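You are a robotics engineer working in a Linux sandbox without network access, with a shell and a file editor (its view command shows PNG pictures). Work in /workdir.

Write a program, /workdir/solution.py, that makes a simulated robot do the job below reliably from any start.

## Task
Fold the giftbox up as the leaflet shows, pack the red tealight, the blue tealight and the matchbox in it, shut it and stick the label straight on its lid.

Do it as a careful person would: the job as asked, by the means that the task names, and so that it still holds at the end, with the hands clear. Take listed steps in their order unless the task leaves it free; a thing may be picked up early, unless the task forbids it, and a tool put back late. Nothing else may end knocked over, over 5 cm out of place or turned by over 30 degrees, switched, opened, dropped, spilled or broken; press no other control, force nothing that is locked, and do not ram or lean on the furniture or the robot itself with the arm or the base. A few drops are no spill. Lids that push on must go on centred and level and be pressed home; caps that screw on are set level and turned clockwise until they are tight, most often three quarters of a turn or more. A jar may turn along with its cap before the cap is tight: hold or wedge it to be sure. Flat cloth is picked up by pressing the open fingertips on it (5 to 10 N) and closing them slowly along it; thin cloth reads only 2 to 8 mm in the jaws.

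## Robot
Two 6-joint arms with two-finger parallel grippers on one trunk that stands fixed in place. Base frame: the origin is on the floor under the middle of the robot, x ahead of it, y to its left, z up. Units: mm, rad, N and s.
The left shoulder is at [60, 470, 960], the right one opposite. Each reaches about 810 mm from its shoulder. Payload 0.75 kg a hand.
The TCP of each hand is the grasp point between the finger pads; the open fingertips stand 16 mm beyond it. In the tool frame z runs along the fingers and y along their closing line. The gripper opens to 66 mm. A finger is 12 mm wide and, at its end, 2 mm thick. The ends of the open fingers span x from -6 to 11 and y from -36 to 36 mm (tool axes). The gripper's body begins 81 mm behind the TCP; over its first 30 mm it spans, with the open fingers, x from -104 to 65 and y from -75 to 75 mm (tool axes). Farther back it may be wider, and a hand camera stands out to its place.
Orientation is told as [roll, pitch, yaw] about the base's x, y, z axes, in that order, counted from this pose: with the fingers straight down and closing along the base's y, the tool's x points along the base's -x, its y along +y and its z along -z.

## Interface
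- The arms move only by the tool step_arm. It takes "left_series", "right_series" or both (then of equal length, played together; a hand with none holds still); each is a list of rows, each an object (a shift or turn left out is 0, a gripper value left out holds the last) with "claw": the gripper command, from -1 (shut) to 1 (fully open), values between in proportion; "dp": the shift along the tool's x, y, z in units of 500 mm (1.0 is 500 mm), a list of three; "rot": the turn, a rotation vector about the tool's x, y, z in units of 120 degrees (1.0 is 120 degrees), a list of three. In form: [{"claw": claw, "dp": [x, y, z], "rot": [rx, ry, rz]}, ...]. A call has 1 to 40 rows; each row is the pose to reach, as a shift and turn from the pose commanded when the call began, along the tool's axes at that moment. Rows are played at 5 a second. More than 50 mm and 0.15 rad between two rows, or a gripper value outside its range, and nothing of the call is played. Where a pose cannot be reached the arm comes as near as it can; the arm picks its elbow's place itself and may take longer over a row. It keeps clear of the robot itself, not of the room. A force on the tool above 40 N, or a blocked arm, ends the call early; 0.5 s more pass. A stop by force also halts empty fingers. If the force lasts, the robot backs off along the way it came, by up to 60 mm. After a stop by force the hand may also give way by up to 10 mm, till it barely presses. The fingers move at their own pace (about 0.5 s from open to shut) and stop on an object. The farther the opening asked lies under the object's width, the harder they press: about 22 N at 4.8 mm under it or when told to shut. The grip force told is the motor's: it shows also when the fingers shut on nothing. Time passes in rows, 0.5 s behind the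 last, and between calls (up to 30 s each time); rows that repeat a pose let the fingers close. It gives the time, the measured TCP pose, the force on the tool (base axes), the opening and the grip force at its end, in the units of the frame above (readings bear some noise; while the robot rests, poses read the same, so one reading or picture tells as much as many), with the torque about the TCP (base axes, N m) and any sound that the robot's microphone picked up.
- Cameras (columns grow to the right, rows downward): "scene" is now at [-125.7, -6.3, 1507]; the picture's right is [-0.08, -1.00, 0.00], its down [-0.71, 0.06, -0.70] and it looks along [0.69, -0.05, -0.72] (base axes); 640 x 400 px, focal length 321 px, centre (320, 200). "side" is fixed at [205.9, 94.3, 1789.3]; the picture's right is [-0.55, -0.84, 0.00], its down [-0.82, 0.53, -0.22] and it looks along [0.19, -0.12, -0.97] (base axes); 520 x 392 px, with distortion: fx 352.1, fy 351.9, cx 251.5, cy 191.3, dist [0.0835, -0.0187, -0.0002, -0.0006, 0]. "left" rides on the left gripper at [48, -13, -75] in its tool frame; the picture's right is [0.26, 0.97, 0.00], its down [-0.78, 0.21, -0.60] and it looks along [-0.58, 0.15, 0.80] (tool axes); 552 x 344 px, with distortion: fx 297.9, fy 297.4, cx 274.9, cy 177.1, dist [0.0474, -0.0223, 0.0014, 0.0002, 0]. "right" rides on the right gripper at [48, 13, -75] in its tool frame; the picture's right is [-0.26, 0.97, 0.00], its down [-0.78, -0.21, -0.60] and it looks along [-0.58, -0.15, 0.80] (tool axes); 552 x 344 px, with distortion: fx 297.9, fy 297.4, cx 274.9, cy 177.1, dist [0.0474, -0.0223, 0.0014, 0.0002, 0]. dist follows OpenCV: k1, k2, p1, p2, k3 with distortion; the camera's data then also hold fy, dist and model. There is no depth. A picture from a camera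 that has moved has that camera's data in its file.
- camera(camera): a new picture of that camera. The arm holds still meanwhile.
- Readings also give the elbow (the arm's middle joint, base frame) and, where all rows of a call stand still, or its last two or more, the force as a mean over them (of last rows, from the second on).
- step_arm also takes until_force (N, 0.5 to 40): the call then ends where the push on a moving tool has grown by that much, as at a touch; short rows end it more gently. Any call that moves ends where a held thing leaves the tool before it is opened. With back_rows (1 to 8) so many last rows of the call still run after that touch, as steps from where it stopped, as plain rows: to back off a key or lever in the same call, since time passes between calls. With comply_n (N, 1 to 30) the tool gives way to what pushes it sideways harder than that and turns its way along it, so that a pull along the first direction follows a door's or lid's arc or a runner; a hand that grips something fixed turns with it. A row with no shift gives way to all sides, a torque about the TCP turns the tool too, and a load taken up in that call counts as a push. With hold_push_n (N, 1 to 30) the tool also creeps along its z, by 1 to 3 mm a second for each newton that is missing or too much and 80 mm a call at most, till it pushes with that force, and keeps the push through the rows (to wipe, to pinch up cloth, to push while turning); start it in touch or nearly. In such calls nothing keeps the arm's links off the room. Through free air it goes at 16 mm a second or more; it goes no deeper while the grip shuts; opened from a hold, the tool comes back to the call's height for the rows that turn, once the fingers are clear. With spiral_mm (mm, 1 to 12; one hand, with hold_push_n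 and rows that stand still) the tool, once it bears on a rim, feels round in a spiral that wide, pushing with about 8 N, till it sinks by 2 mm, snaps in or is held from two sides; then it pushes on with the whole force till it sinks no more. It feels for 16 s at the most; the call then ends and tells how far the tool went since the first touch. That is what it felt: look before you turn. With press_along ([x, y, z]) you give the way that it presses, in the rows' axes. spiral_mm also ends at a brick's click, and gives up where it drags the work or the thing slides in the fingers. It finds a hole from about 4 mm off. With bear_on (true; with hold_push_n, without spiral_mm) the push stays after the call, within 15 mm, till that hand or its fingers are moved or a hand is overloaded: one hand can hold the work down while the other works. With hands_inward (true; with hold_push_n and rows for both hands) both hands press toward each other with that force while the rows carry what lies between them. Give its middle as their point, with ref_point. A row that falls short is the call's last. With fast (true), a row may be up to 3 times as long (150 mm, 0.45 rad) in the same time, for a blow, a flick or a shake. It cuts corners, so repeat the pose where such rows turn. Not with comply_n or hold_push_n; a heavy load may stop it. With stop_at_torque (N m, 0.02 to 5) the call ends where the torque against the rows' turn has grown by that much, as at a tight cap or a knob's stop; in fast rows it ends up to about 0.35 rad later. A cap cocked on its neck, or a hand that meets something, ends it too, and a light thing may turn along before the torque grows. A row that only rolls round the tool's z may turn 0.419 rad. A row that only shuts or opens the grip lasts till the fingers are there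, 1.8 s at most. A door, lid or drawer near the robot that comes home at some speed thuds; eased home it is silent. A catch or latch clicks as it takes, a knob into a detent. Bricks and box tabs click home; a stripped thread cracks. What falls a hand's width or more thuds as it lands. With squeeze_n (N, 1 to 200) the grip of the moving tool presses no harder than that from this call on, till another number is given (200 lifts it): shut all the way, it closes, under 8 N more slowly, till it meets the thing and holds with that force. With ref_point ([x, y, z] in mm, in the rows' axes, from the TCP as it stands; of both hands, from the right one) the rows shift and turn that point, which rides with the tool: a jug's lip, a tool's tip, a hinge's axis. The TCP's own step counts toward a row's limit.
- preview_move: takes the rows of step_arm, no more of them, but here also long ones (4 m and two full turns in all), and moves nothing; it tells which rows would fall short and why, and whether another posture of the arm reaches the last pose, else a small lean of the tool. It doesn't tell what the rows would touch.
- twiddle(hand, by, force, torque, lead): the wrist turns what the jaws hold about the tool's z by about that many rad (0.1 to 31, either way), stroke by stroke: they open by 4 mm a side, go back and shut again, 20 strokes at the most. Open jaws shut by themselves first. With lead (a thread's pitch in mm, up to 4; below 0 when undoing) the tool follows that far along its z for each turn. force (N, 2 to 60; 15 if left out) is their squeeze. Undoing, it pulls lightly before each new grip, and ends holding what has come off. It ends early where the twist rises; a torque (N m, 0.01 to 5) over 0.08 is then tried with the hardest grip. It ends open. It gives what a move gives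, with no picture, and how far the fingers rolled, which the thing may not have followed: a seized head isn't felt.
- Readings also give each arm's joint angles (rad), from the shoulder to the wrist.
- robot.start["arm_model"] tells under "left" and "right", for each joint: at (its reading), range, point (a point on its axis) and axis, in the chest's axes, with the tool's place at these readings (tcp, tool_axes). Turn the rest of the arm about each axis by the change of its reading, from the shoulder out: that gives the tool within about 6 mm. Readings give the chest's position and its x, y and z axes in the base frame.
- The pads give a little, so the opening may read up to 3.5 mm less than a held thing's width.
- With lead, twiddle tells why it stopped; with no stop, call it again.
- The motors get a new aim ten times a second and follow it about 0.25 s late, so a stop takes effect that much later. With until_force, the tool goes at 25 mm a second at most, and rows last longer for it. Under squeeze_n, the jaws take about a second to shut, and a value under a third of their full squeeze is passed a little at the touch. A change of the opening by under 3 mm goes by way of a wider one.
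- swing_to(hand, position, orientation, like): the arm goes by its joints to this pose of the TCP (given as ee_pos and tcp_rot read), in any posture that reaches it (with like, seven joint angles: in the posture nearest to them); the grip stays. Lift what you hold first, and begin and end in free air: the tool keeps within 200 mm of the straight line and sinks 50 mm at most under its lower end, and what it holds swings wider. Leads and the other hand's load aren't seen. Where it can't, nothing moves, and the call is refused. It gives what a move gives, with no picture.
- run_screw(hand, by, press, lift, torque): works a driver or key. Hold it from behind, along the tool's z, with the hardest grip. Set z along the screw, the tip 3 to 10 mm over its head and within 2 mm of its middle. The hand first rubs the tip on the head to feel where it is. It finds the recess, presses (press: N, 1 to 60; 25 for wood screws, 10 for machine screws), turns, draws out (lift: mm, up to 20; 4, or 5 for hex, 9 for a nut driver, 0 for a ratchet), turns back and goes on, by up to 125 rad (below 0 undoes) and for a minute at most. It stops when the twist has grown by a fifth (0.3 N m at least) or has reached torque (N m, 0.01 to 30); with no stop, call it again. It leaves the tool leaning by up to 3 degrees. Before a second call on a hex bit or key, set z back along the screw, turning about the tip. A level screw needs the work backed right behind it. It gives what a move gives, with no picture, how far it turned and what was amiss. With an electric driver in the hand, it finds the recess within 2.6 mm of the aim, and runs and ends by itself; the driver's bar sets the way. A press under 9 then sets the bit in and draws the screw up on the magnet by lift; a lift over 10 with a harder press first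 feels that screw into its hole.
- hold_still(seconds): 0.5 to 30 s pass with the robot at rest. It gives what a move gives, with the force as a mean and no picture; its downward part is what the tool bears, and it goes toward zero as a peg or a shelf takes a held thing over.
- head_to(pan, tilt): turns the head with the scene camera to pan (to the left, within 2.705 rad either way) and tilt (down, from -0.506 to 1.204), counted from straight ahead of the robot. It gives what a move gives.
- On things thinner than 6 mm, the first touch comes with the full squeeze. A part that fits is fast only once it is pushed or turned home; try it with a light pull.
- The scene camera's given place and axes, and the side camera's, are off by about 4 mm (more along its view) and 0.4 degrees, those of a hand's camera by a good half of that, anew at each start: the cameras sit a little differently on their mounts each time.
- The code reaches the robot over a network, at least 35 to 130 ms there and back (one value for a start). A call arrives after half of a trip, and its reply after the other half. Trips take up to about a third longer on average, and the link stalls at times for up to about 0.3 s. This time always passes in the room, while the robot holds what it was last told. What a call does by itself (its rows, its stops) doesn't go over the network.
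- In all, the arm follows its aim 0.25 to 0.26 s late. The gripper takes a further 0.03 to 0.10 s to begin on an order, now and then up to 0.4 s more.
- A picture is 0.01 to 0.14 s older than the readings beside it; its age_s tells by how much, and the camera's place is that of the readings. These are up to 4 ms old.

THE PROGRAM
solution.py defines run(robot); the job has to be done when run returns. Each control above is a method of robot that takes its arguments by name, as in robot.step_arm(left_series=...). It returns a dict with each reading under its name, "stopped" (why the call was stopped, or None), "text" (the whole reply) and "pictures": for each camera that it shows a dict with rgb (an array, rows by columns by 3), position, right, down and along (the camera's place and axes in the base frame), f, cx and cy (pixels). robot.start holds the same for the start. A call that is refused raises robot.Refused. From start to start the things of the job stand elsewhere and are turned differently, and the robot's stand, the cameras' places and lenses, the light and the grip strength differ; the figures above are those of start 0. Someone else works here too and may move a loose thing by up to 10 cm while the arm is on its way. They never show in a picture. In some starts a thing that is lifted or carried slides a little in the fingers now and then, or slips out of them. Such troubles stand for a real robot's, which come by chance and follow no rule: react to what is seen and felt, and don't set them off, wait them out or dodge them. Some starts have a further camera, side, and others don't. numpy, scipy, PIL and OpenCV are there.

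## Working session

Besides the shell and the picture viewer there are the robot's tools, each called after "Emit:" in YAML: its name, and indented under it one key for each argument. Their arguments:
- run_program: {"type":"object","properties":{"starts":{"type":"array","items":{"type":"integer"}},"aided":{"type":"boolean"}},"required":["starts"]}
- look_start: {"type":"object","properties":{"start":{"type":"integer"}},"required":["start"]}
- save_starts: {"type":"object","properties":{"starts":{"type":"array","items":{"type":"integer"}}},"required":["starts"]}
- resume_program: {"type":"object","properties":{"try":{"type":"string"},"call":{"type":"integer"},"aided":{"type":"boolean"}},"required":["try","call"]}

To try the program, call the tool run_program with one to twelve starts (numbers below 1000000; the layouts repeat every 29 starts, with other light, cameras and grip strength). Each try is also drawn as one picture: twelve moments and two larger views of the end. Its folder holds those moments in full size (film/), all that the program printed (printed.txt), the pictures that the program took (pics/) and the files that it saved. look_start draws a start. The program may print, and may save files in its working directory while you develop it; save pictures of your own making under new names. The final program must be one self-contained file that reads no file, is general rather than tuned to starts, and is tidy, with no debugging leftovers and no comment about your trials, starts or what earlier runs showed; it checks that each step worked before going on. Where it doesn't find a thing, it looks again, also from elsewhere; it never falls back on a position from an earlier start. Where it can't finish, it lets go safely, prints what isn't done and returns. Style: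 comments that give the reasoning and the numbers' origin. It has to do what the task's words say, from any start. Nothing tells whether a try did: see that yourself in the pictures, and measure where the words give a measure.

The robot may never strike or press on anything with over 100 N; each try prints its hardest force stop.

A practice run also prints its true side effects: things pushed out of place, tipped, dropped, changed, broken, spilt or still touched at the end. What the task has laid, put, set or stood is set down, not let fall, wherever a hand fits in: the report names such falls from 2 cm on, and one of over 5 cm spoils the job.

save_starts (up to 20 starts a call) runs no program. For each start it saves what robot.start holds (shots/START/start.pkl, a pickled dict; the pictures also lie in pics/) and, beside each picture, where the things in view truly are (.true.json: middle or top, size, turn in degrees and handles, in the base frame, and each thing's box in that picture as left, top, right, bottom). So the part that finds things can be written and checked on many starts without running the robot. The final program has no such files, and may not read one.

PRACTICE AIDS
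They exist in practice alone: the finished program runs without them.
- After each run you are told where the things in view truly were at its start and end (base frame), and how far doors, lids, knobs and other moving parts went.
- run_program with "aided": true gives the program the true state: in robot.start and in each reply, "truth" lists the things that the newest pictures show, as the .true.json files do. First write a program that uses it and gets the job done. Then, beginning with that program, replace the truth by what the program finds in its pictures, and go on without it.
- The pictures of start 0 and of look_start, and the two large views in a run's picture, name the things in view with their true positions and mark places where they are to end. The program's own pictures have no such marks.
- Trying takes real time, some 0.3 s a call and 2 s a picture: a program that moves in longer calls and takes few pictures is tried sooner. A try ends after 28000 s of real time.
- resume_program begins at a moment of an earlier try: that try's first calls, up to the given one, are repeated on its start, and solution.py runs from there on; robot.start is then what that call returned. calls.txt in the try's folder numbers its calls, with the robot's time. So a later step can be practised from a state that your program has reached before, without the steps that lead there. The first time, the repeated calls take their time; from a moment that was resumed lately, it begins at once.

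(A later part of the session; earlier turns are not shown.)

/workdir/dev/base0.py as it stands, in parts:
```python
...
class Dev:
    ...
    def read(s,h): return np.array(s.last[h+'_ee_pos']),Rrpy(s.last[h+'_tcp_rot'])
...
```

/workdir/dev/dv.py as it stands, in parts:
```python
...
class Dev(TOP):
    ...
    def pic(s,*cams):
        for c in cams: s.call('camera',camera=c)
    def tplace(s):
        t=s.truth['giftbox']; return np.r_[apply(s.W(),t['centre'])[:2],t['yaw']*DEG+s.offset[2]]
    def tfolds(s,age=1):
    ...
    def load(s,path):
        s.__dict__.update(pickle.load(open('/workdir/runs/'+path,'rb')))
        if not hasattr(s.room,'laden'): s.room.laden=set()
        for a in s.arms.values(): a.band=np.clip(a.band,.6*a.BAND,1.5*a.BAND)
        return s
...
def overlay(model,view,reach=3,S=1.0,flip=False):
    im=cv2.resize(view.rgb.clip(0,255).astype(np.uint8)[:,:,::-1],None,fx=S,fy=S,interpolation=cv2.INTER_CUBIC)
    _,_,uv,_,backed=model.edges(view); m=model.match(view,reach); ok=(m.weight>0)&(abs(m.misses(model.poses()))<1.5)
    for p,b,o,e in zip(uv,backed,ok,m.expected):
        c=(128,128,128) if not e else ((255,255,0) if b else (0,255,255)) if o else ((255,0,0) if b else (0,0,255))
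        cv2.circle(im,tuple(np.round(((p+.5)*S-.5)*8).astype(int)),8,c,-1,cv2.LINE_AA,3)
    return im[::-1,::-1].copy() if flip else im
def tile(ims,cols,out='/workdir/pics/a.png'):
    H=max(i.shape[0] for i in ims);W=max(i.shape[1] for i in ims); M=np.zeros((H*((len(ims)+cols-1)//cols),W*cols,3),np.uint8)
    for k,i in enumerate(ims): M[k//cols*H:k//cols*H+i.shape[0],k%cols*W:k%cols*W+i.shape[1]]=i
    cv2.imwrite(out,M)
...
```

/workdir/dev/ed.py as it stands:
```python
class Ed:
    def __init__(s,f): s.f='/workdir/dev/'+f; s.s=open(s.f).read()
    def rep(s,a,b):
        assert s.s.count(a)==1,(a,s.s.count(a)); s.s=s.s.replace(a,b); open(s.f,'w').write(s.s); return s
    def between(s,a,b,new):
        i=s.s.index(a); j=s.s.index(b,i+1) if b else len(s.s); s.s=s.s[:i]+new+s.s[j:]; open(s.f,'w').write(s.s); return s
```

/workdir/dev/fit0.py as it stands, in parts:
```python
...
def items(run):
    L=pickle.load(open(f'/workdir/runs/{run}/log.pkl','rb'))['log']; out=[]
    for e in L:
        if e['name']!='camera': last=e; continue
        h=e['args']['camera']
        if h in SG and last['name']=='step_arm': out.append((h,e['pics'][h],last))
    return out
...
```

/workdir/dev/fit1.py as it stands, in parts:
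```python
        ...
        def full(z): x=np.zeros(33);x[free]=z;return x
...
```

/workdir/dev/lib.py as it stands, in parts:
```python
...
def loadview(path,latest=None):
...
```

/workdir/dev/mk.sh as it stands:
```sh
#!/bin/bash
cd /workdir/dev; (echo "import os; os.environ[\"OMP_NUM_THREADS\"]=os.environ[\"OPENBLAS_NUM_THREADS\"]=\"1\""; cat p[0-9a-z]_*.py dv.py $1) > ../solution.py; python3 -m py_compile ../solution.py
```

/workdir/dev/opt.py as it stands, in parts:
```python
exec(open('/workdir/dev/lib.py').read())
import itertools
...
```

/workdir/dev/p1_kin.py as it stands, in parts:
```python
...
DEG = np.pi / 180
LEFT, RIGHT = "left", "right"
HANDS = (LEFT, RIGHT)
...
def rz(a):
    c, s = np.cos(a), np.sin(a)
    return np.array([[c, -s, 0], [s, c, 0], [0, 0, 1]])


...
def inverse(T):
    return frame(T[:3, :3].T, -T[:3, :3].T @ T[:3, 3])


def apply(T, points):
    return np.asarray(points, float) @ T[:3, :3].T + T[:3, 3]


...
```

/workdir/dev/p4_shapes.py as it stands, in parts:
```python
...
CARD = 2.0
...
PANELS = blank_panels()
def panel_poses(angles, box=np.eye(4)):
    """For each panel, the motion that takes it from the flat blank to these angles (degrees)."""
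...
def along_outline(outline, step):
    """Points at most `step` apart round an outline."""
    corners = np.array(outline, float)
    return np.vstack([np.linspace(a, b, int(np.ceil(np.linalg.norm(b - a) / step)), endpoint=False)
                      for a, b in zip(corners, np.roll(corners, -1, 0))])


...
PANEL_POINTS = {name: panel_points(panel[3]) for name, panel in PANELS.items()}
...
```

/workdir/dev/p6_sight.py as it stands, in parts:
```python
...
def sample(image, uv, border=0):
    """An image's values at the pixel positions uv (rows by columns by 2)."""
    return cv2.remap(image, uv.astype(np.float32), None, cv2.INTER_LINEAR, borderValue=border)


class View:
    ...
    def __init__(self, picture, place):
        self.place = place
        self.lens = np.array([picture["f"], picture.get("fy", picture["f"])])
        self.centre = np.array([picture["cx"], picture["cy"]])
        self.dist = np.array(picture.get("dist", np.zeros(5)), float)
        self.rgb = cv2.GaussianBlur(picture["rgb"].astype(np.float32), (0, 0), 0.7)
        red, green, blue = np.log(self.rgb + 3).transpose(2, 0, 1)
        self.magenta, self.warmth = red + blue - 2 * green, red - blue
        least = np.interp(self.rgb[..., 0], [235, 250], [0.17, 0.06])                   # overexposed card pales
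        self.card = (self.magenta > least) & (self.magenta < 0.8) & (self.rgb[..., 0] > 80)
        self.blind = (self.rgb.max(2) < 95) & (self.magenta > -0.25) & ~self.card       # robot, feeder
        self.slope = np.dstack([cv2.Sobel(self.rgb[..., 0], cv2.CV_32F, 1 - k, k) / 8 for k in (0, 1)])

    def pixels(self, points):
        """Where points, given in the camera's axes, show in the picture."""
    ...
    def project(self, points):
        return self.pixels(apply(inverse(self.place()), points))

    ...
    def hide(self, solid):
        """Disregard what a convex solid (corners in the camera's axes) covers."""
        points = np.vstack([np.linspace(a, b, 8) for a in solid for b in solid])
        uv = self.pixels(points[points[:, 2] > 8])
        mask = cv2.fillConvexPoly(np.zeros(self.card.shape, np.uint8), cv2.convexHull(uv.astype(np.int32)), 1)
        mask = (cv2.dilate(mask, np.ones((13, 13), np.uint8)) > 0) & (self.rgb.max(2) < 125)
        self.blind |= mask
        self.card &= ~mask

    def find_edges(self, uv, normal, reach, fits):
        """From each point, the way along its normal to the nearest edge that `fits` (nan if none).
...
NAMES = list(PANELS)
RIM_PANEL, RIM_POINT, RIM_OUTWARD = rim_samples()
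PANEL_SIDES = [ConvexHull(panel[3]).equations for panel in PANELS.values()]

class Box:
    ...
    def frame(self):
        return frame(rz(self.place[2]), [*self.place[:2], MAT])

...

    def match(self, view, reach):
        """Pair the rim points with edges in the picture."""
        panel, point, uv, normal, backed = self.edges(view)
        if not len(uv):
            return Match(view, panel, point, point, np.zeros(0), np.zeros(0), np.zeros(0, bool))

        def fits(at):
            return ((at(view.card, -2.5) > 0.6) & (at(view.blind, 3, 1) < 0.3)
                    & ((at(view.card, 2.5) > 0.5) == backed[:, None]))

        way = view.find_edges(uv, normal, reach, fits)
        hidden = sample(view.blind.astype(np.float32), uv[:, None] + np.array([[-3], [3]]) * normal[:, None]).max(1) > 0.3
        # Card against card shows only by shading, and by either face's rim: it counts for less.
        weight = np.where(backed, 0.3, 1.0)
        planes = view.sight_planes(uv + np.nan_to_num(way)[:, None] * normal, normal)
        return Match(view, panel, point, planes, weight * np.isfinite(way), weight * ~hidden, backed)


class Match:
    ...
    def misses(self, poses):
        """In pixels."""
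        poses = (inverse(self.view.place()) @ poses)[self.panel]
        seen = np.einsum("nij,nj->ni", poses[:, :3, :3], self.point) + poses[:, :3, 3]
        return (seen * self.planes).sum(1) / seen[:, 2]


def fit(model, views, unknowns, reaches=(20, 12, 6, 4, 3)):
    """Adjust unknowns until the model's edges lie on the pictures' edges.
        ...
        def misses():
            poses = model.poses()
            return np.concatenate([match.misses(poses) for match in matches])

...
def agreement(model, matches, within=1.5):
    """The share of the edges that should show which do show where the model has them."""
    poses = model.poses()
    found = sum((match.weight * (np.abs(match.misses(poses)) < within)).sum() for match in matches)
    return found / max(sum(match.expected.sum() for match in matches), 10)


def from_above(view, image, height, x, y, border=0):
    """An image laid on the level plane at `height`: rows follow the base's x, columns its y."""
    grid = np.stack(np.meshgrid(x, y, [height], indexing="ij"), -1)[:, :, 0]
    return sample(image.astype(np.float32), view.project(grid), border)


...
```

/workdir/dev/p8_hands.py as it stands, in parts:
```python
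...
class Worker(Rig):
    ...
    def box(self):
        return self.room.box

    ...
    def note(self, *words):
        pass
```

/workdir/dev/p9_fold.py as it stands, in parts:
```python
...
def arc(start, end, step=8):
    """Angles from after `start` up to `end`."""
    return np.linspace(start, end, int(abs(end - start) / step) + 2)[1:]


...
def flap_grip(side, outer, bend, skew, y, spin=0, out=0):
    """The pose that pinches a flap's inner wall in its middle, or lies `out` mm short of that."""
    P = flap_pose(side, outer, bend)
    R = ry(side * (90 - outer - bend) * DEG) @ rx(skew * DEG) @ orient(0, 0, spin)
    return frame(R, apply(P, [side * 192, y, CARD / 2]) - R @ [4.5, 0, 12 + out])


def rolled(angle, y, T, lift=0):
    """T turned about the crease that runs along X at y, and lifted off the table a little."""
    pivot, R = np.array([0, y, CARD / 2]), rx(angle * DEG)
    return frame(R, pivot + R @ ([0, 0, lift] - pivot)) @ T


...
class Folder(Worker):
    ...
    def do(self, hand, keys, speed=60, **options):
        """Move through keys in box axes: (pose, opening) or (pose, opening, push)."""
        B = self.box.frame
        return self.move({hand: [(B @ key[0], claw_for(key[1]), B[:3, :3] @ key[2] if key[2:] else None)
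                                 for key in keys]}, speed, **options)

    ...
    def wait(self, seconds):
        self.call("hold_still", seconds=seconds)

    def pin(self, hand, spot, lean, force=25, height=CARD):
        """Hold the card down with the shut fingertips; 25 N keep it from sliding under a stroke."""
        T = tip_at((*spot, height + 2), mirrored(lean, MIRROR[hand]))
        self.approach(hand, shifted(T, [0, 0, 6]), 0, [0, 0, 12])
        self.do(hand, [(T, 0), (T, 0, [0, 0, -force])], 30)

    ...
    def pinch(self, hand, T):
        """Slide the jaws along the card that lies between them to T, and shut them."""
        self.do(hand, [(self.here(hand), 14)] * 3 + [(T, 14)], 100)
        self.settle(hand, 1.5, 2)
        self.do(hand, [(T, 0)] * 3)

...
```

View /workdir/pics/a.png

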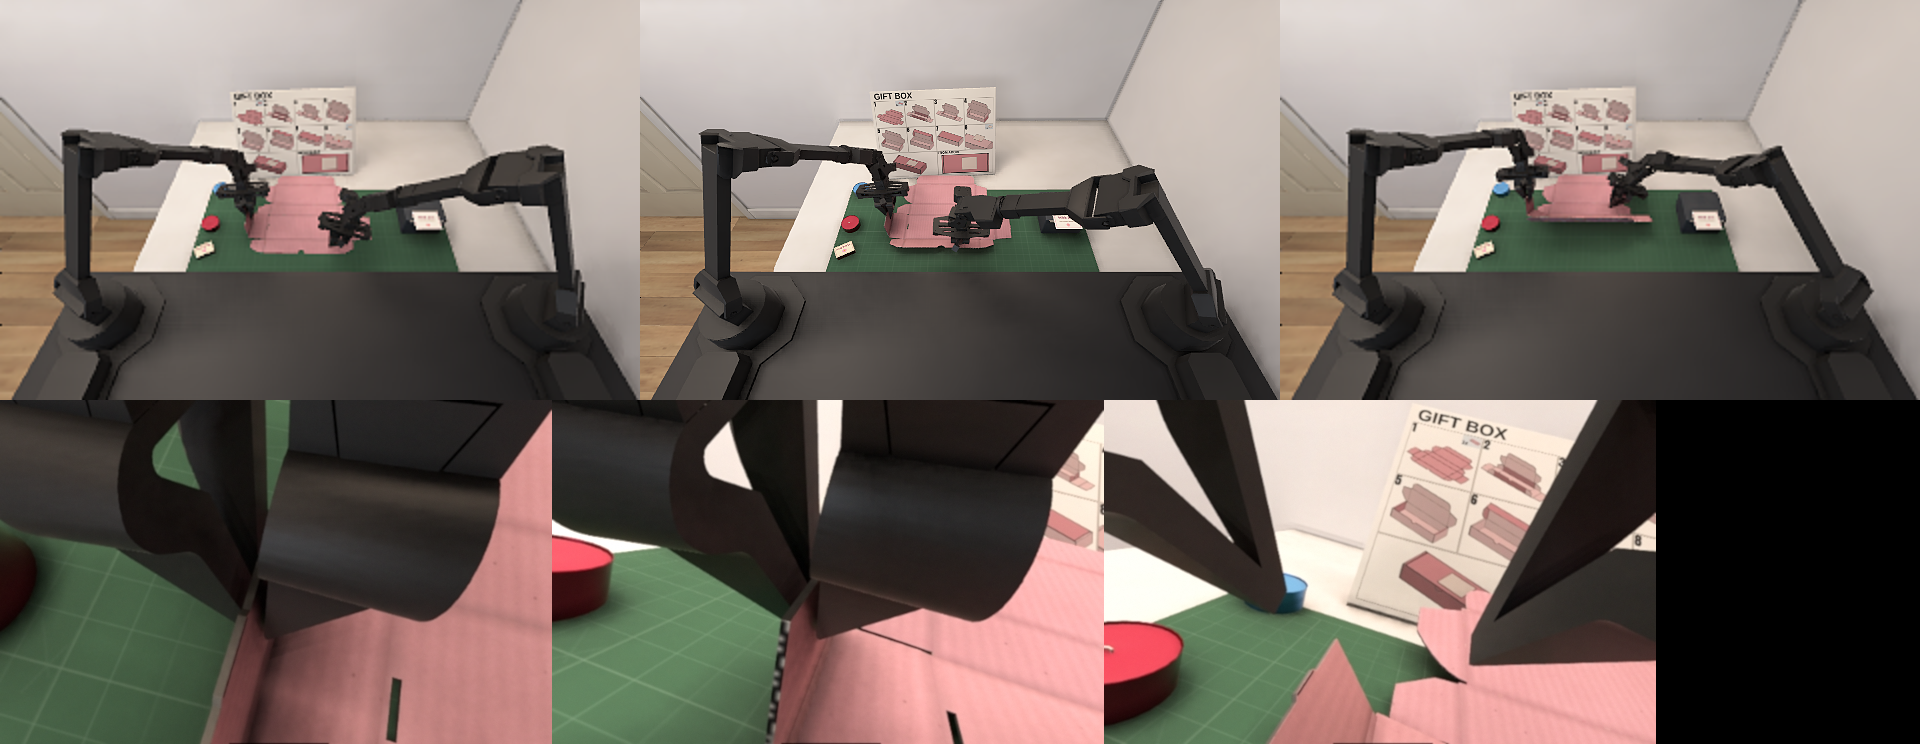

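```bash
cd /workdir/runs; for s in 4 6 25; do ls -l --time-style=full-iso 095_start$s/view_*.pkl | awk '{print $7}' | sed -n '1p;$p' | cut -c1-8 | tr '\n' ' '; ls 095_start$s/view_*.pkl | wc -l; done; ls -l --time-style=full-iso 095_start6/view_*.pkl | awk '{print substr($7,4,7),substr($9,17,3)}' | tr '\n' ';'
cd ../dev; cat > f8.py <<'E'
def run(robot):
    g=Dev(robot).load('095_start6/state_89.pkl')
    g.pin(RIGHT, (85, 78), (37, 10, 10))
    grip = flap_grip(-1, 0, 85, 42, -15)
    g.pinch(LEFT, grip); g.pic('scene'); g.note('pinched',hands=HANDS)
    for a,b in((0,-10),(-10,-20),(-20,-30),(-30,-40),(-40,-50),(-50,-62)):
        g.do(LEFT, [(rolled(angle, 46, grip, 2), 0) for angle in arc(a,b)], 80); g.pic('scene'); g.note('tilt',b,hands=HANDS)
    g.wait(5); g.pic('scene','left'); g.note('w',hands=HANDS)
    g.wait(10); g.pic('scene'); g.note('w',hands=HANDS)
E
./mk.sh f8.py
```

```text
18:17:46 18:24:44 36
18:17:47 18:24:27 34
18:17:46 18:24:12 34
17:47.2 009;17:52.8 011;17:57.0 013;18:01.1 015;18:04.4 017;18:08.7 019;18:14.2 021;18:19.5 023;18:25.2 025;18:33.0 028;18:37.2 030;18:42.7 032;18:46.4 034;18:50.8 036;18:55.6 038;19:02.6 040;19:07.9 042;19:14.7 045;19:16.8 047;19:39.7 058;19:40.3 059;19:40.9 060;21:29.5 087;21:30.2 088;21:30.9 089;22:50.9 104;22:51.7 105;22:52.5 106;23:14.0 115;23:14.7 116;23:15.4 117;24:26.0 125;24:26.6 126;24:27.2 127;
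```

Emit:
resume_program:
  try: "095_start6"
  call: 89
  aided: true

```text
start 6: the program ran to its end; ended at 187 s after 24 calls; force stops 0; side effects: giftbox back is still touched; giftbox left inner is still touched; picture: runs/096_start6/film.png
truly, at the start (base frame, mm): giftbox middle [289.0, 0.0, 749.0], turned -90.0 degrees; red tealight middle [374.0, 352.0, 759.0], turned 93.0 degrees; giftbox inside top [293.0, 0.0, 750.0], turned -90.0 degrees; blue tealight middle [518.0, 350.0, 759.0], turned -97.0 degrees; matchbox middle [477.0, 219.0, 756.0], turned 118.0 degrees; label middle [343.0, -305.0, 823.0], turned -90.0 degrees; giftbox left inner wall middle [289.0, 190.0, 749.0], turned to -0.0 degrees (shut 90.0, open 0.0); giftbox left wall top middle [289.0, 165.0, 749.0], turned to -0.0 degrees (shut 90.0, open 0.0); giftbox left back ear middle [357.0, 133.0, 749.0], turned to 0.0 degrees (shut 90.0, open 0.0); giftbox left outer wall middle [289.0, 139.0, 749.0], turned to 0.0 degrees (shut 90.0, open 0.0); giftbox left lid wing middle [428.0, 124.0, 749.0], turned to 0.0 degrees (shut 90.0, open 0.0); giftbox front wall middle [220.0, 0.0, 749.0], turned to 0.0 degrees (shut 90.0, open 0.0); giftbox left front ear middle [221.0, 133.0, 749.0], turned to -0.0 degrees (shut 90.0, open 0.0); giftbox back wall middle [359.0, 0.0, 749.0], turned to -0.0 degrees (shut 90.0, open 0.0); green project board middle [354.0, 0.0, 744.0], turned -90.0 degrees; giftbox right outer wall middle [289.0, -139.0, 749.0], turned to 0.0 degrees (shut 90.0, open 0.0)
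truly, at the end (base frame, mm): giftbox middle [383.0, 63.0, 781.0], turned -90.0 degrees; red tealight middle [374.0, 352.0, 759.0], turned 93.0 degrees; blue tealight middle [518.0, 350.0, 759.0], turned -97.0 degrees; matchbox middle [281.0, 349.0, 756.0], turned 118.0 degrees; label middle [343.0, -305.0, 823.0], turned -90.0 degrees; giftbox left inner wall middle [416.0, 226.0, 814.0], turned to 15.6 degrees (shut 90.0, open 0.0); giftbox left wall top middle [399.0, 223.0, 796.0], turned to 46.1 degrees (shut 90.0, open 0.0); giftbox right back ear middle [437.0, -70.0, 749.0], turned to 1.3 degrees (shut 90.0, open 0.0); giftbox left outer wall middle [391.0, 201.0, 788.0], turned to 23.3 degrees (shut 90.0, open 0.0); giftbox right lid wing middle [509.0, -62.0, 750.0], turned to 0.6 degrees (shut 90.0, open 0.0); giftbox left front ear middle [344.0, 196.0, 833.0], turned to 0.0 degrees (shut 90.0, open 0.0); giftbox left back ear middle [439.0, 196.0, 749.0], turned to 0.2 degrees (shut 90.0, open 0.0); giftbox right outer wall middle [383.0, -76.0, 781.0], turned to 0.6 degrees (shut 90.0, open 0.0); giftbox back wall middle [440.0, 63.0, 749.0], turned to 43.9 degrees (shut 90.0, open 0.0); giftbox right wall top middle [383.0, -102.0, 781.0], turned to -0.0 degrees (shut 90.0, open 0.0); green project board middle [354.0, 0.0, 744.0], turned -90.0 degrees
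truly, parts that move: giftbox left inner wall turns from 90 (shut) to 0 (open) degrees: -0 at the start, -0 to 21.8 on the way, 15.6 at the end; giftbox left wall top turns from 90 (shut) to 0 (open) degrees: -0 at the start, -0 to 55.2 on the way, 46.1 at the end; giftbox left back ear turns from 90 (shut) to 0 (open) degrees: 0 at the start, 0 to 0.2 on the way, 0.2 at the end; giftbox left outer wall turns from 90 (shut) to 0 (open) degrees: 0 at the start, 0 to 23.3 on the way, 23.3 at the end; giftbox left lid wing turns from 90 (shut) to 0 (open) degrees: 0 at the start, 0 to 0 on the way, -0 at the end; giftbox front wall turns from 90 (shut) to 0 (open) degrees: 0 at the start, 0 to 51.6 on the way, 26.4 at the end; giftbox left front ear turns from 90 (shut) to 0 (open) degrees: -0 at the start, -0 to -0 on the way, 0 at the end; giftbox back wall turns from 90 (shut) to 0 (open) degrees: -0 at the start, -0.1 to 43.9 on the way, 43.9 at the end
```

```bash
cd /workdir/runs; cat 096_start6/log.txt | cut -c1-200; nproc; uptime
```

```text
96 pinched t162 l e[1.9 0.1 1.7] F[1 1 0] o0.8 r e[-0.2 -1.1 -2.5] F[ 5 -5 19] o0.0 | Lin 20, Lout 14, Ltop 51, box off [ 1. -2.  1.] t0
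98 tilt -10 t163 l e[2.4 0.4 1.4] F[ 2  2 -5] o0.8 r e[-0.5 -1.1 -2.4] F[ 4 -4 18] o0.0 | Lout 17, Ltop 49, b 10, box off [-0. -1.  1.] t10
100 tilt -20 t165 l e[1.1 1.3 0.1] F[ 0  0 -2] o0.8 r e[-0.8 -1.2 -2.2] F[ 5 -4 18] o0.0 | Lout 15, Ltop 50, b 19, box off [0. 1. 0.] t20
102 tilt -30 t166 l e[ 1.1 -1.2 -2. ] F[-3 -5  1] o0.8 r e[-1.1 -0.8 -2.5] F[ 4 -2 17] o0.0 | Lin 17, Lout 22, Ltop 47, b 12, box off [-2.  1.  0.] t12
104 tilt -40 t168 l e[ 1.  -1.5 -1.6] F[-3 -4  1] o0.8 r e[-1.2 -0.7 -2.5] F[ 3 -3 17] o0.0 | b 22, box off [-2.  3.  0.] t22
106 tilt -50 t169 l e[ 1.4 -1.4  0.3] F[-2 -5  0] o0.8 r e[-1.4 -0.7 -2.6] F[ 3 -3 18] o0.0 | b 31, box off [-2.  7.  0.] t32
108 tilt -62 t171 l e[ 1.5 -1.7  0.5] F[-2 -6  0] o0.8 r e[-1.5 -0.7 -2.6] F[ 2 -1 18] o0.0 | b 44, box off [-2. 13.  0.] t44
111 w t176 l e[ 1.2 -1.1  0.6] F[-2 -5  0] o0.8 r e[-1.7 -0.6 -2.7] F[ 2 -2 17] o0.0 | box off [-2. 13.  0.] t44
113 w t187 l e[ 1.  -0.3  0.4] F[-1 -4  1] o0.8 r e[-2.2 -0.1 -2.6] F[ 2 -1 17] o0.0 | Lout 23, box off [-2. 13.  0.] t44
2
 18:34:47 up  6:22,  0 users,  load average: 0.08, 0.05, 0.06
```

```bash
cd /workdir/dev
cat > vis.py <<'E'
exec(open('/workdir/dev/lib.py').read())
import copy
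def looks(pattern):
    """groups of consecutive dumps: prior box, true box, views"""
    for run in sorted(glob.glob('/workdir/runs/'+pattern)):
        fs=sorted(glob.glob(run+'/view_*.pkl'),key=lambda f:int(f.split('_')[-1][:-4])); groups=[]
        for f in fs:
            n=int(f.split('_')[-1][:-4])
            if groups and n==groups[-1][-1][0]+1: groups[-1].append((n,f))
            else: groups.append([(n,f)])
        for G in groups:
            D=[loadview(f) for n,f in G]
            if 'where' in D[0]: D=[d for d in D if any(w in d['where'] for w in('look','observe'))]
            if not D or D[-1]['box'] is None or not any(d['cam']=='scene' for d in D) or 'giftbox' not in D[-1]['truth']: continue
            d=D[-1]; g=Dev.__new__(Dev); g.truth=d['truth']; g.offset=d['offset']; g.n=max(t['n'] for t in d['truth'].values())
            if d.get('pivot') is not None: g.pivot=d['pivot']
            true=copy.deepcopy(d['box']); true.place[:]=g.tplace(); F=g.tfolds(len(D)-1)
            for n,a in F.items(): true[n]=a
            yield types.SimpleNamespace(tag='%s/%d'%(run.split('/')[-1].replace('_start','s'),G[-1][0]),prior=d['box'],true=true,fresh=list(F),views=[x['view'] for x in D],cams=[x['cam'] for x in D],tilt=d['truth']['giftbox']['tilt'],where=d.get('where'),dump=d)
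def sn(n): return n[:2] if isinstance(n,str) else 'LR'[n[1]>0]+''.join(w[0] for w in n[0].split())+(n[0][1] if ' ' not in n[0] else '')
def diff(b,L,tol=4):
    d=b.place-L.true.place; d=np.r_[rz(-L.true.place[2])[:2,:2]@d[:2],d[2]/DEG]
    return '%s '%d+' '.join('%s %.0f/%.0f'%(sn(n),b[n],L.true[n]) for n in L.fresh if abs(b[n]-L.true[n])>tol)
E
cat > t.py <<'E'
exec(open('vis.py').read())
for L in list(looks('07[09]*'))+list(looks('08[3-8]*'))+list(looks('09[05]*')):
    b=copy.deepcopy(L.prior); t=time.time()
    sp=np.full(len(NAMES),5.); sp[0]=0
    m=fit(b,L.views,[(b.place,b.place.copy(),np.array([5,5,2*DEG])),(b.folds,b.folds.copy(),sp)],(10,6,4,3))
    print(L.tag,''.join(c[0] for c in L.cams),'t%d'%L.tilt,'%.2f'%agreement(b,m),diff(b,L,5))
E
python3 t.py
```

```text
070s13/64 slr t0 0.92 [-0.8 -0.3 -0.7] Lou 1/10 Lto 69/58
070s13/78 slr t1 0.88 [1.  1.7 0.4] 
070s13/93 slr t1 0.83 [-0.6  0.5 -0.4] 
070s13/104 slr t0 0.85 [-0.6  0.7 -0.4] 
070s13/116 slr t0 0.86 [-0.2  0.3 -0.3] 
070s13/136 slr t21 0.33 [-4.6 13.8 -3.8] ba 89/5
070s13/143 slr t0 0.86 [2.3 0.7 0.2] ba 19/26 li 8/-0
070s13/154 slr t0 0.30 [-59.3   1.9  -0.5] Lbe 86/21
070s13/166 slr t0 0.87 [-1.8  0.1 -0.4] 
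070s13/178 slr t0 0.84 [-1.6  0.3  0.2] 
070s13/188 slr t0 0.66 [0.1 0.4 0. ] Rbe 86/1
070s13/202 slr t0 0.21 [44.7 -1.6 -6.2] Rfe 87/19
070s13/219 slr t0 0.60 [-0.2  0.3 -0.4] ba 76/26
070s13/238 slr t0 0.69 [2.9 0.7 0.8] Rou 42/0 Rto 30/0 Rin 8/-0
070s13/250 slr t0 0.58 [0.6 0.  0.3] Rou 89/0 Rto 90/0 Rin 90/-0
070s13/260 slr t0 0.89 [-0.9 -1.2 -0.2] 
070s13/273 slr t0 0.79 [-0.7 -0.9 -0.1] Lto 24/32 Lin 2/7 Lou 31/13
070s13/288 slr t0 0.65 [2.5 0.9 0.9] fr 79/84 Lou 90/8 Lin 90/8
079s13/115 slr t0 0.88 [-0.4  0.8 -0.1] Lfe -1/-17 Rfe -1/-17
079s13/128 slr t0 0.91 [-0.3  0.  -0.3] 
079s13/142 slr t0 0.75 [0.1 0.3 0.3] Rbe -8/-13
079s13/152 slr t0 0.95 [ 1.5 -0.2  0.4] 
079s13/164 slr t0 0.87 [-1.2  0.1 -0.5] Lbe 86/80 Lwi 0/48
079s13/176 slr t0 0.90 [-0.2  0.6 -0.1] Lfe 86/70
079s13/187 slr t0 0.91 [-0.   0.4 -0.1] 
079s13/198 slr t0 0.88 [ 0.6  0.9 -0.1] Rbe 86/75 Rwi 1/13
079s13/210 slr t0 0.89 [0.1 0.3 0. ] 
079s13/227 slr t0 0.89 [-0.1  0.6  0. ] 
079s13/242 slr t0 0.85 [ 0.3  0.5 -0. ] 
079s13/257 slr t0 0.91 [ 1.3  0.8 -0.4] 
079s13/271 slr t0 0.94 [ 0.5  0.2 -0.2] Rto 90/83 Rin 90/96
079s13/285 slr t0 0.98 [-0.  -0.6 -0.2] 
079s13/296 slr t0 0.92 [-0.8  0.8  0. ] 
079s13/310 slr t0 0.71 [0.5 0.6 0.1] Lou 92/51 Lto 90/46 Lin 90/61 Lfe 69/80 Lwi 48/70
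083s13/152 slr t0 0.89 [1.8 0.2 0.4] 
083s13/161 slr t0 0.90 [-0.1  1.2 -0.5] 
083s13/172 slr t0 0.91 [-0.4  0.4 -0.4] 
083s13/181 slr t0 0.75 [-1.5  0.5 -0.5] fr 86/74 Lfe 86/96
083s13/189 slr t0 0.87 [-0.8  0.3 -0.7] 
083s13/201 slr t0 0.83 [ 0.6 -0.2 -0.7] 
083s13/211 slr t0 0.93 [0.3 0.5 0.3] 
083s13/223 slr t0 0.91 [0.1 0.8 0.3] 
083s13/235 slr t0 0.89 [1.3 0.8 0.2] 
083s13/253 slr t0 0.82 [-0.4  0.6 -0.1] 
083s13/264 slr t0 0.65 [ 1.7  0.3 -0.2] Rou 90/52 Rto 90/58 Rin 90/37
084s13/254 slr t0 0.84 [-0.3  0.6 -0.1] 
085s13/271 slr t0 0.85 [ 0.3  1.1 -0. ] 
085s13/282 slr t0 0.87 [1.4 0.8 0. ] 
085s13/294 slr t0 0.90 [0.3 0.5 0.4] 
085s13/314 slr t0 0.85 [-0.2  1.5 -0.2] 
085s13/329 slr t0 0.84 [-0.6  1.5 -0.3] Lto 90/84
087s13/351 slr t0 0.90 [ 0.7 -0.7 -0.5] Lin 95/88
087s13/368 slr t0 0.81 [ 1.6  0.2 -0.8] Lto 83/92
087s13/377 slr t0 0.85 [ 0.4 -0.2  0.3] 
087s13/387 slr t0 0.90 [-1.4 -0.6  0.4] 
087s13/396 slr t0 0.70 [-0.6 -0.4 -0.5] Rwi 96/91
088s13/404 slr t0 0.91 [ 1.1 -0.1 -0.7] 
088s13/423 slr t0 0.70 [0.8 0.5 0.1] li 88/50 tu 88/70
090s13/411 slr t0 0.83 [0.9 0.5 0.2] 
090s13/422 slr t0 0.86 [ 3.1 -0.2  0.4] 
090s13/427 slr t0 0.93 [ 1.5 -0.1  0.4] 
095s25/60 lrs t0 0.93 [ 0.3 -0.1 -0. ] 
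095s25/91 lrs t1 0.79 [ 1.7  1.3 -0.5] Lou 1/12 Lto 65/57
095s25/105 lrs t0 0.69 [0.7 0.4 0.3] 
095s25/113 lrs t0 0.73 [-0.1 -0.2 -0.9] 
095s25/126 lrs t0 0.73 [-0.8  0.8  0.2] Lfe 0/-24 Rfe -1/-24
095s4/78 lrs t0 0.95 [ 0.5 -0.1  0.1] 
095s4/104 lrs t0 0.85 [ 0.   0.9 -0. ] Lou 3/13 Lto 66/54
095s4/121 lrs t0 0.76 [ 0.6  0.3 -0.4] 
095s4/129 lrs t0 0.74 [-0.2 -1.1 -0.6] Lto 35/29
095s4/141 lrs t0 0.63 [ 0.8  0.6 -0.2] fr 89/94 Lfe -0/-32 Rfe -0/-32
095s6/60 lrs t0 0.93 [-0.5 -1.  -0.2] 
095s6/89 lrs t1 0.80 [0.9 1.  0. ] Lou 1/12 Lto 64/54
095s6/106 lrs t9 0.48 [ 0.1 -0.1 -0.2] Lou 12/-0 Lto 53/60 Lin 17/25 ba 35/26
095s6/117 lrs t0 0.70 [-0.1  2.5  0.2] Lto 40/30
095s6/127 lrs t0 0.75 [-0.8  0.6  0.1] fr 89/95 Lfe -0/-36 Rfe -0/-36
```

```bash
cd /workdir/dev; python3 - <<'E'
exec(open('ed.py').read())
e=Ed('p6_sight.py')
e.rep('''        self.slope = np.dstack(''','''        self.mat = self.magenta < -0.3
        # What each pixel says for (1) or against the box showing there; the box has white flowers, but no green.
        self.says = np.where(self.card, 1, np.where(self.mat, -1, -0.3 * ~self.blind)).astype(np.float32)
        self.slope = np.dstack(''')
e.rep('''        self.card &= ~mask
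''','''        self.card &= ~mask
        self.says[mask] = 0
''')
e.rep('''    def match(self, view, reach):
        """Pair the rim''','''    def cover(self, view):
        """The card-coloured area (mm2) within the box's outline in a picture, less the area that is not."""
        poses, mask = inverse(view.place()) @ self.poses(), np.zeros(view.card.shape, np.uint8)
        for pose, outline in zip(poses, COARSE_OUTLINES):
            points = apply(pose, outline)
            if (points[:, 2] > 20).sum() > 2:
                cv2.fillPoly(mask, [np.rint(8 * view.pixels(points[points[:, 2] > 20])).astype(np.int32)], 1, shift=3)
        return cv2.sumElems(view.says * mask)[0] * (np.linalg.norm(poses[0, :3, 3]) / view.lens[0]) ** 2

    def match(self, view, reach):
        """Pair the rim''')
e.rep('''PANEL_SIDES = ''','''COARSE_OUTLINES = [np.insert(along_outline(panel[3], 25), 2, CARD / 2, 1) for panel in PANELS.values()]
PANEL_SIDES = ''')
e.rep('''def from_above(''','''def merit(box, views):
    """How well the pictures bear the model out, in rim points; 100 mm2 of area count as one."""
    poses, total = box.poses(), 0
    for view in views:
        match = box.match(view, 3)
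        total += match.weight @ np.maximum(0, 1 - (match.misses(poses) / 2.5) ** 2) - 0.5 * match.expected.sum()
        total += box.cover(view) / 100
    return total


def crease_states():
    """Groups of creases, each with the states from which a search for its angles sets out."""
    groups = {(name,): np.arange(low, high, step)[:, None] for name, low, high, step in (
        ("back", 0, 130, 10), ("front", 0, 130, 14), ("lid", -5, 100, 10), ("tuck", 0, 120, 16))}
    for s in (-1, 1):
        groups.update({((name, s),): np.arange(-40, 125, 16)[:, None] for name in ("front ear", "back ear", "wing")})
        groups[("outer", s), ("top", s), ("inner", s)] = np.array([
            (0, 0, 0), (5, 12, 5), (3, 30, 8), (10, 55, 20), (25, 30, 10), (42, 32, 8), (55, 40, 15), (52, 55, 42),
            (70, 65, 45), (85, 75, 70), (90, 90, 90)])
    return groups


CREASE_STATES = crease_states()


def locate(box, views, doubtful=()):
    """Bring the model up to date from pictures. Returns the agreement.

    Creases that are `doubtful`, or whose panels do not show where they should, are sought over
    their whole range; another state is believed only if it is clearly better than the expected one.
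    """
    def refine(names, reaches):
        spread = np.array([12.0 if name in names else 4.0 * (name != "floor") for name in NAMES])
        return fit(box, views, [(box.place, box.place.copy(), np.array([6, 6, 2.5 * DEG])),
                                (box.folds, box.folds.copy(), spread)], reaches)

    expected = box.place.copy(), box.folds.copy()
    matches = refine(doubtful, (12, 7, 4, 3))
    if agreement(box, matches) < 0.6:
        first = merit(box, views), box.place.copy(), box.folds.copy()
        box.place[:], box.folds[:] = expected
        slide(box, views[0])
        refine(doubtful, (25, 12, 7, 4, 3))
        if merit(box, views) < first[0]:
            _, box.place[:], box.folds[:] = first
    for names, states in CREASE_STATES.items():
        numbers, poses = [NAMES.index(name) for name in names], box.poses()
        shown, due = 0, 0
        for view in views:
            match = box.match(view, 3)
            own = np.isin(match.panel, numbers)
            shown, due = shown + match.weight @ (own & (np.abs(match.misses(poses)) < 2)), due + match.expected @ own
        if not set(names) & set(doubtful) and shown > 0.5 * due - 3:
            continue
        best = merit(box, views) + 8, box.folds.copy()
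        for state in states:
            box.folds[numbers] = state
            fit(box, views, [(box.folds, box.folds.copy(), 8.0 * np.isin(range(len(NAMES)), numbers))], (9, 4))
            best = max(best, (merit(box, views), box.folds.copy()), key=lambda choice: choice[0])
        box.folds[:] = best[1]
    return agreement(box, refine((), (5, 3)))


def slide(box, view):
    """Seek a box that has been moved: slide and turn its shape over the card-coloured part of a picture."""
    points = np.vstack([apply(pose, PANEL_POINTS[name]) for name, pose in panel_poses(box.angles).items()])
    points = points[np.unique(np.floor(points / 22), axis=0, return_index=True)[1]]
    shifts = np.stack(np.meshgrid(*[np.arange(-120, 121, 6)] * 2, [0]), -1).reshape(-1, 1, 3)
    says, best = cv2.GaussianBlur(view.says, (0, 0), 1.5), (-np.inf, None)
    for by in np.arange(-30, 31, 5) * DEG:
        scores = sample(says, view.project(apply(box.frame @ frame(rz(by)), points) + shifts)).mean(1)
        if scores.max() > best[0]:
            best = scores.max(), box.place + [*shifts[scores.argmax(), 0, :2], by]
    box.place[:] = best[1]


def from_above(''')
E
cat > t.py <<'E'
exec(open('vis.py').read())
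for pat in sys.argv[1:]:
  last=None
  for L in looks(pat):
    b=copy.deepcopy(L.prior); t=time.time(); views=[L.views[L.cams.index(c)] for c in('scene','left','right') if c in L.cams]
    D=[n for n in NAMES if last is not None and abs(last[n]-b[n])>10]; last=L.true
    a=locate(b,views,D); s=diff(b,L,6)
    d=b.place-L.true.place
    if s.split(']')[1].strip() or np.abs(d*[1,1,100]).max()>2.2 or a<.75: print(L.tag,'t%d'%L.tilt,'%.2f %.1fs'%(a,time.time()-t),s)
E
export OMP_NUM_THREADS=1; (python3 t.py '07[09]*' > o1.txt &  python3 t.py '08[3-8]*' '09[05]*' > o2.txt; wait); cat o1.txt o2.txt
```

```text
070s13/64 t0 0.91 0.2s [-1.1 -0.2 -0.7] Lou 2/10 Lto 69/58
070s13/136 t21 0.38 2.8s [-8.8 15.8 -4.5] Lbe -40/0 ba -2/5
070s13/143 t0 0.88 0.5s [2.1 0.5 0.1] ba 19/26 li 7/-0
070s13/154 t0 0.79 1.3s [1.5 1.1 0.5] ba 21/28 Lbe 29/21
070s13/188 t0 0.84 1.1s [0.4 0.6 0. ] Rbe -8/1
070s13/202 t0 0.87 0.9s [-0.2  0.  -0.3] Rfe 89/19
070s13/250 t0 0.84 0.9s [0.6 0.1 0.4] Rou -13/0 Rto 28/0 Rin 6/-0
070s13/288 t0 0.76 0.5s [1.6 1.4 0.5] Lin 18/8
079s13/115 t0 0.90 1.5s [-0.8  0.9 -0.2] Lfe -5/-17
079s13/164 t0 0.89 0.5s [-1.2  0.1 -0.5] Lwi 1/48
079s13/176 t0 0.91 0.5s [-0.1  0.6 -0.1] Lfe 89/70
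079s13/198 t0 0.88 0.5s [ 0.6  1.  -0.1] Rbe 83/75 Rwi 1/13
079s13/271 t0 0.95 0.5s [ 0.5  0.2 -0.2] Rto 91/83
079s13/310 t0 0.92 0.9s [0.4 0.7 0.1] Lto 54/46 Lin 49/61 Lfe 69/80 Lwi 48/70
083s13/181 t0 0.73 0.5s [-1.5  0.5 -0.5] fr 86/74 Lfe 89/96
083s13/264 t0 0.89 0.9s [ 1.5  0.7 -0. ] Rto 48/58 Rin 45/37 Rfe -8/89
087s13/351 t0 0.90 0.2s [ 0.7 -0.7 -0.5] Lin 95/88
087s13/368 t0 0.82 0.5s [ 1.7  0.1 -1. ] Lto 82/92
087s13/396 t0 0.73 1.0s [-0.7 -0.5 -0.4] Rto 70/88 Rin 69/91
090s13/422 t0 0.86 0.8s [ 3.4 -0.2  0.4] 
095s25/91 t1 0.79 0.8s [ 0.9  0.4 -0.4] Lou 1/12 Lto 66/57
095s25/105 t0 0.71 1.3s [0.6 0.3 0.3] 
095s25/113 t0 0.74 1.0s [ 0.2 -0.4 -0.7] 
095s25/126 t0 0.71 0.5s [-0.6  0.9  0.2] Lfe 0/-24 Rfe -1/-24
095s4/104 t0 0.86 0.8s [-0.4  0.5 -0. ] Lou 1/13 Lto 68/54
095s4/129 t0 0.73 0.7s [ 0.1 -1.4 -0.5] 
095s4/141 t0 0.68 1.1s [ 1.   0.9 -0.1] Lfe -0/-32
095s6/89 t1 0.80 1.2s [ 0.7  0.9 -0.1] Lou 1/12 Lto 64/54
095s6/106 t9 0.50 2.7s [ 0.1  0.5 -0.4] Lou 9/-0 Lto 53/60 Lin 18/25 ba 35/26
095s6/117 t0 0.79 0.8s [0.3 1.  0.2] Lto 39/30
095s6/127 t0 0.85 0.8s [-0.8  0.7  0.2] fr 89/95 Lfe -0/-36 Rfe -27/-36
```

```bash
cd /workdir/dev; cat > t.py <<'E'
exec(open('vis.py').read())
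ims=[]
for pat,tags in(('070*',('202',)),('079*',('164','176')),('087*',('396',)),('095*4',('141',))):
  for L in looks(pat):
    if L.tag.split('/')[1] in tags:
        row=[]
        for c in('scene','left','right'):
            v=L.views[L.cams.index(c)]
            if c=='scene':
                u=v.project(apply(L.true.frame,[0,30,40])).astype(int); o=overlay(L.true,v,S=2.5); u=(u*2.5).astype(int); o=o[max(0,u[1]-130):u[1]+130,u[0]-200:u[0]+200]
            else: o=cv2.resize(overlay(L.true,v,flip=True),None,fx=.76,fy=.76,interpolation=cv2.INTER_AREA)
            ims.append(o)
tile(ims,3)
E
python3 t.py
```

```text
(no output)
```

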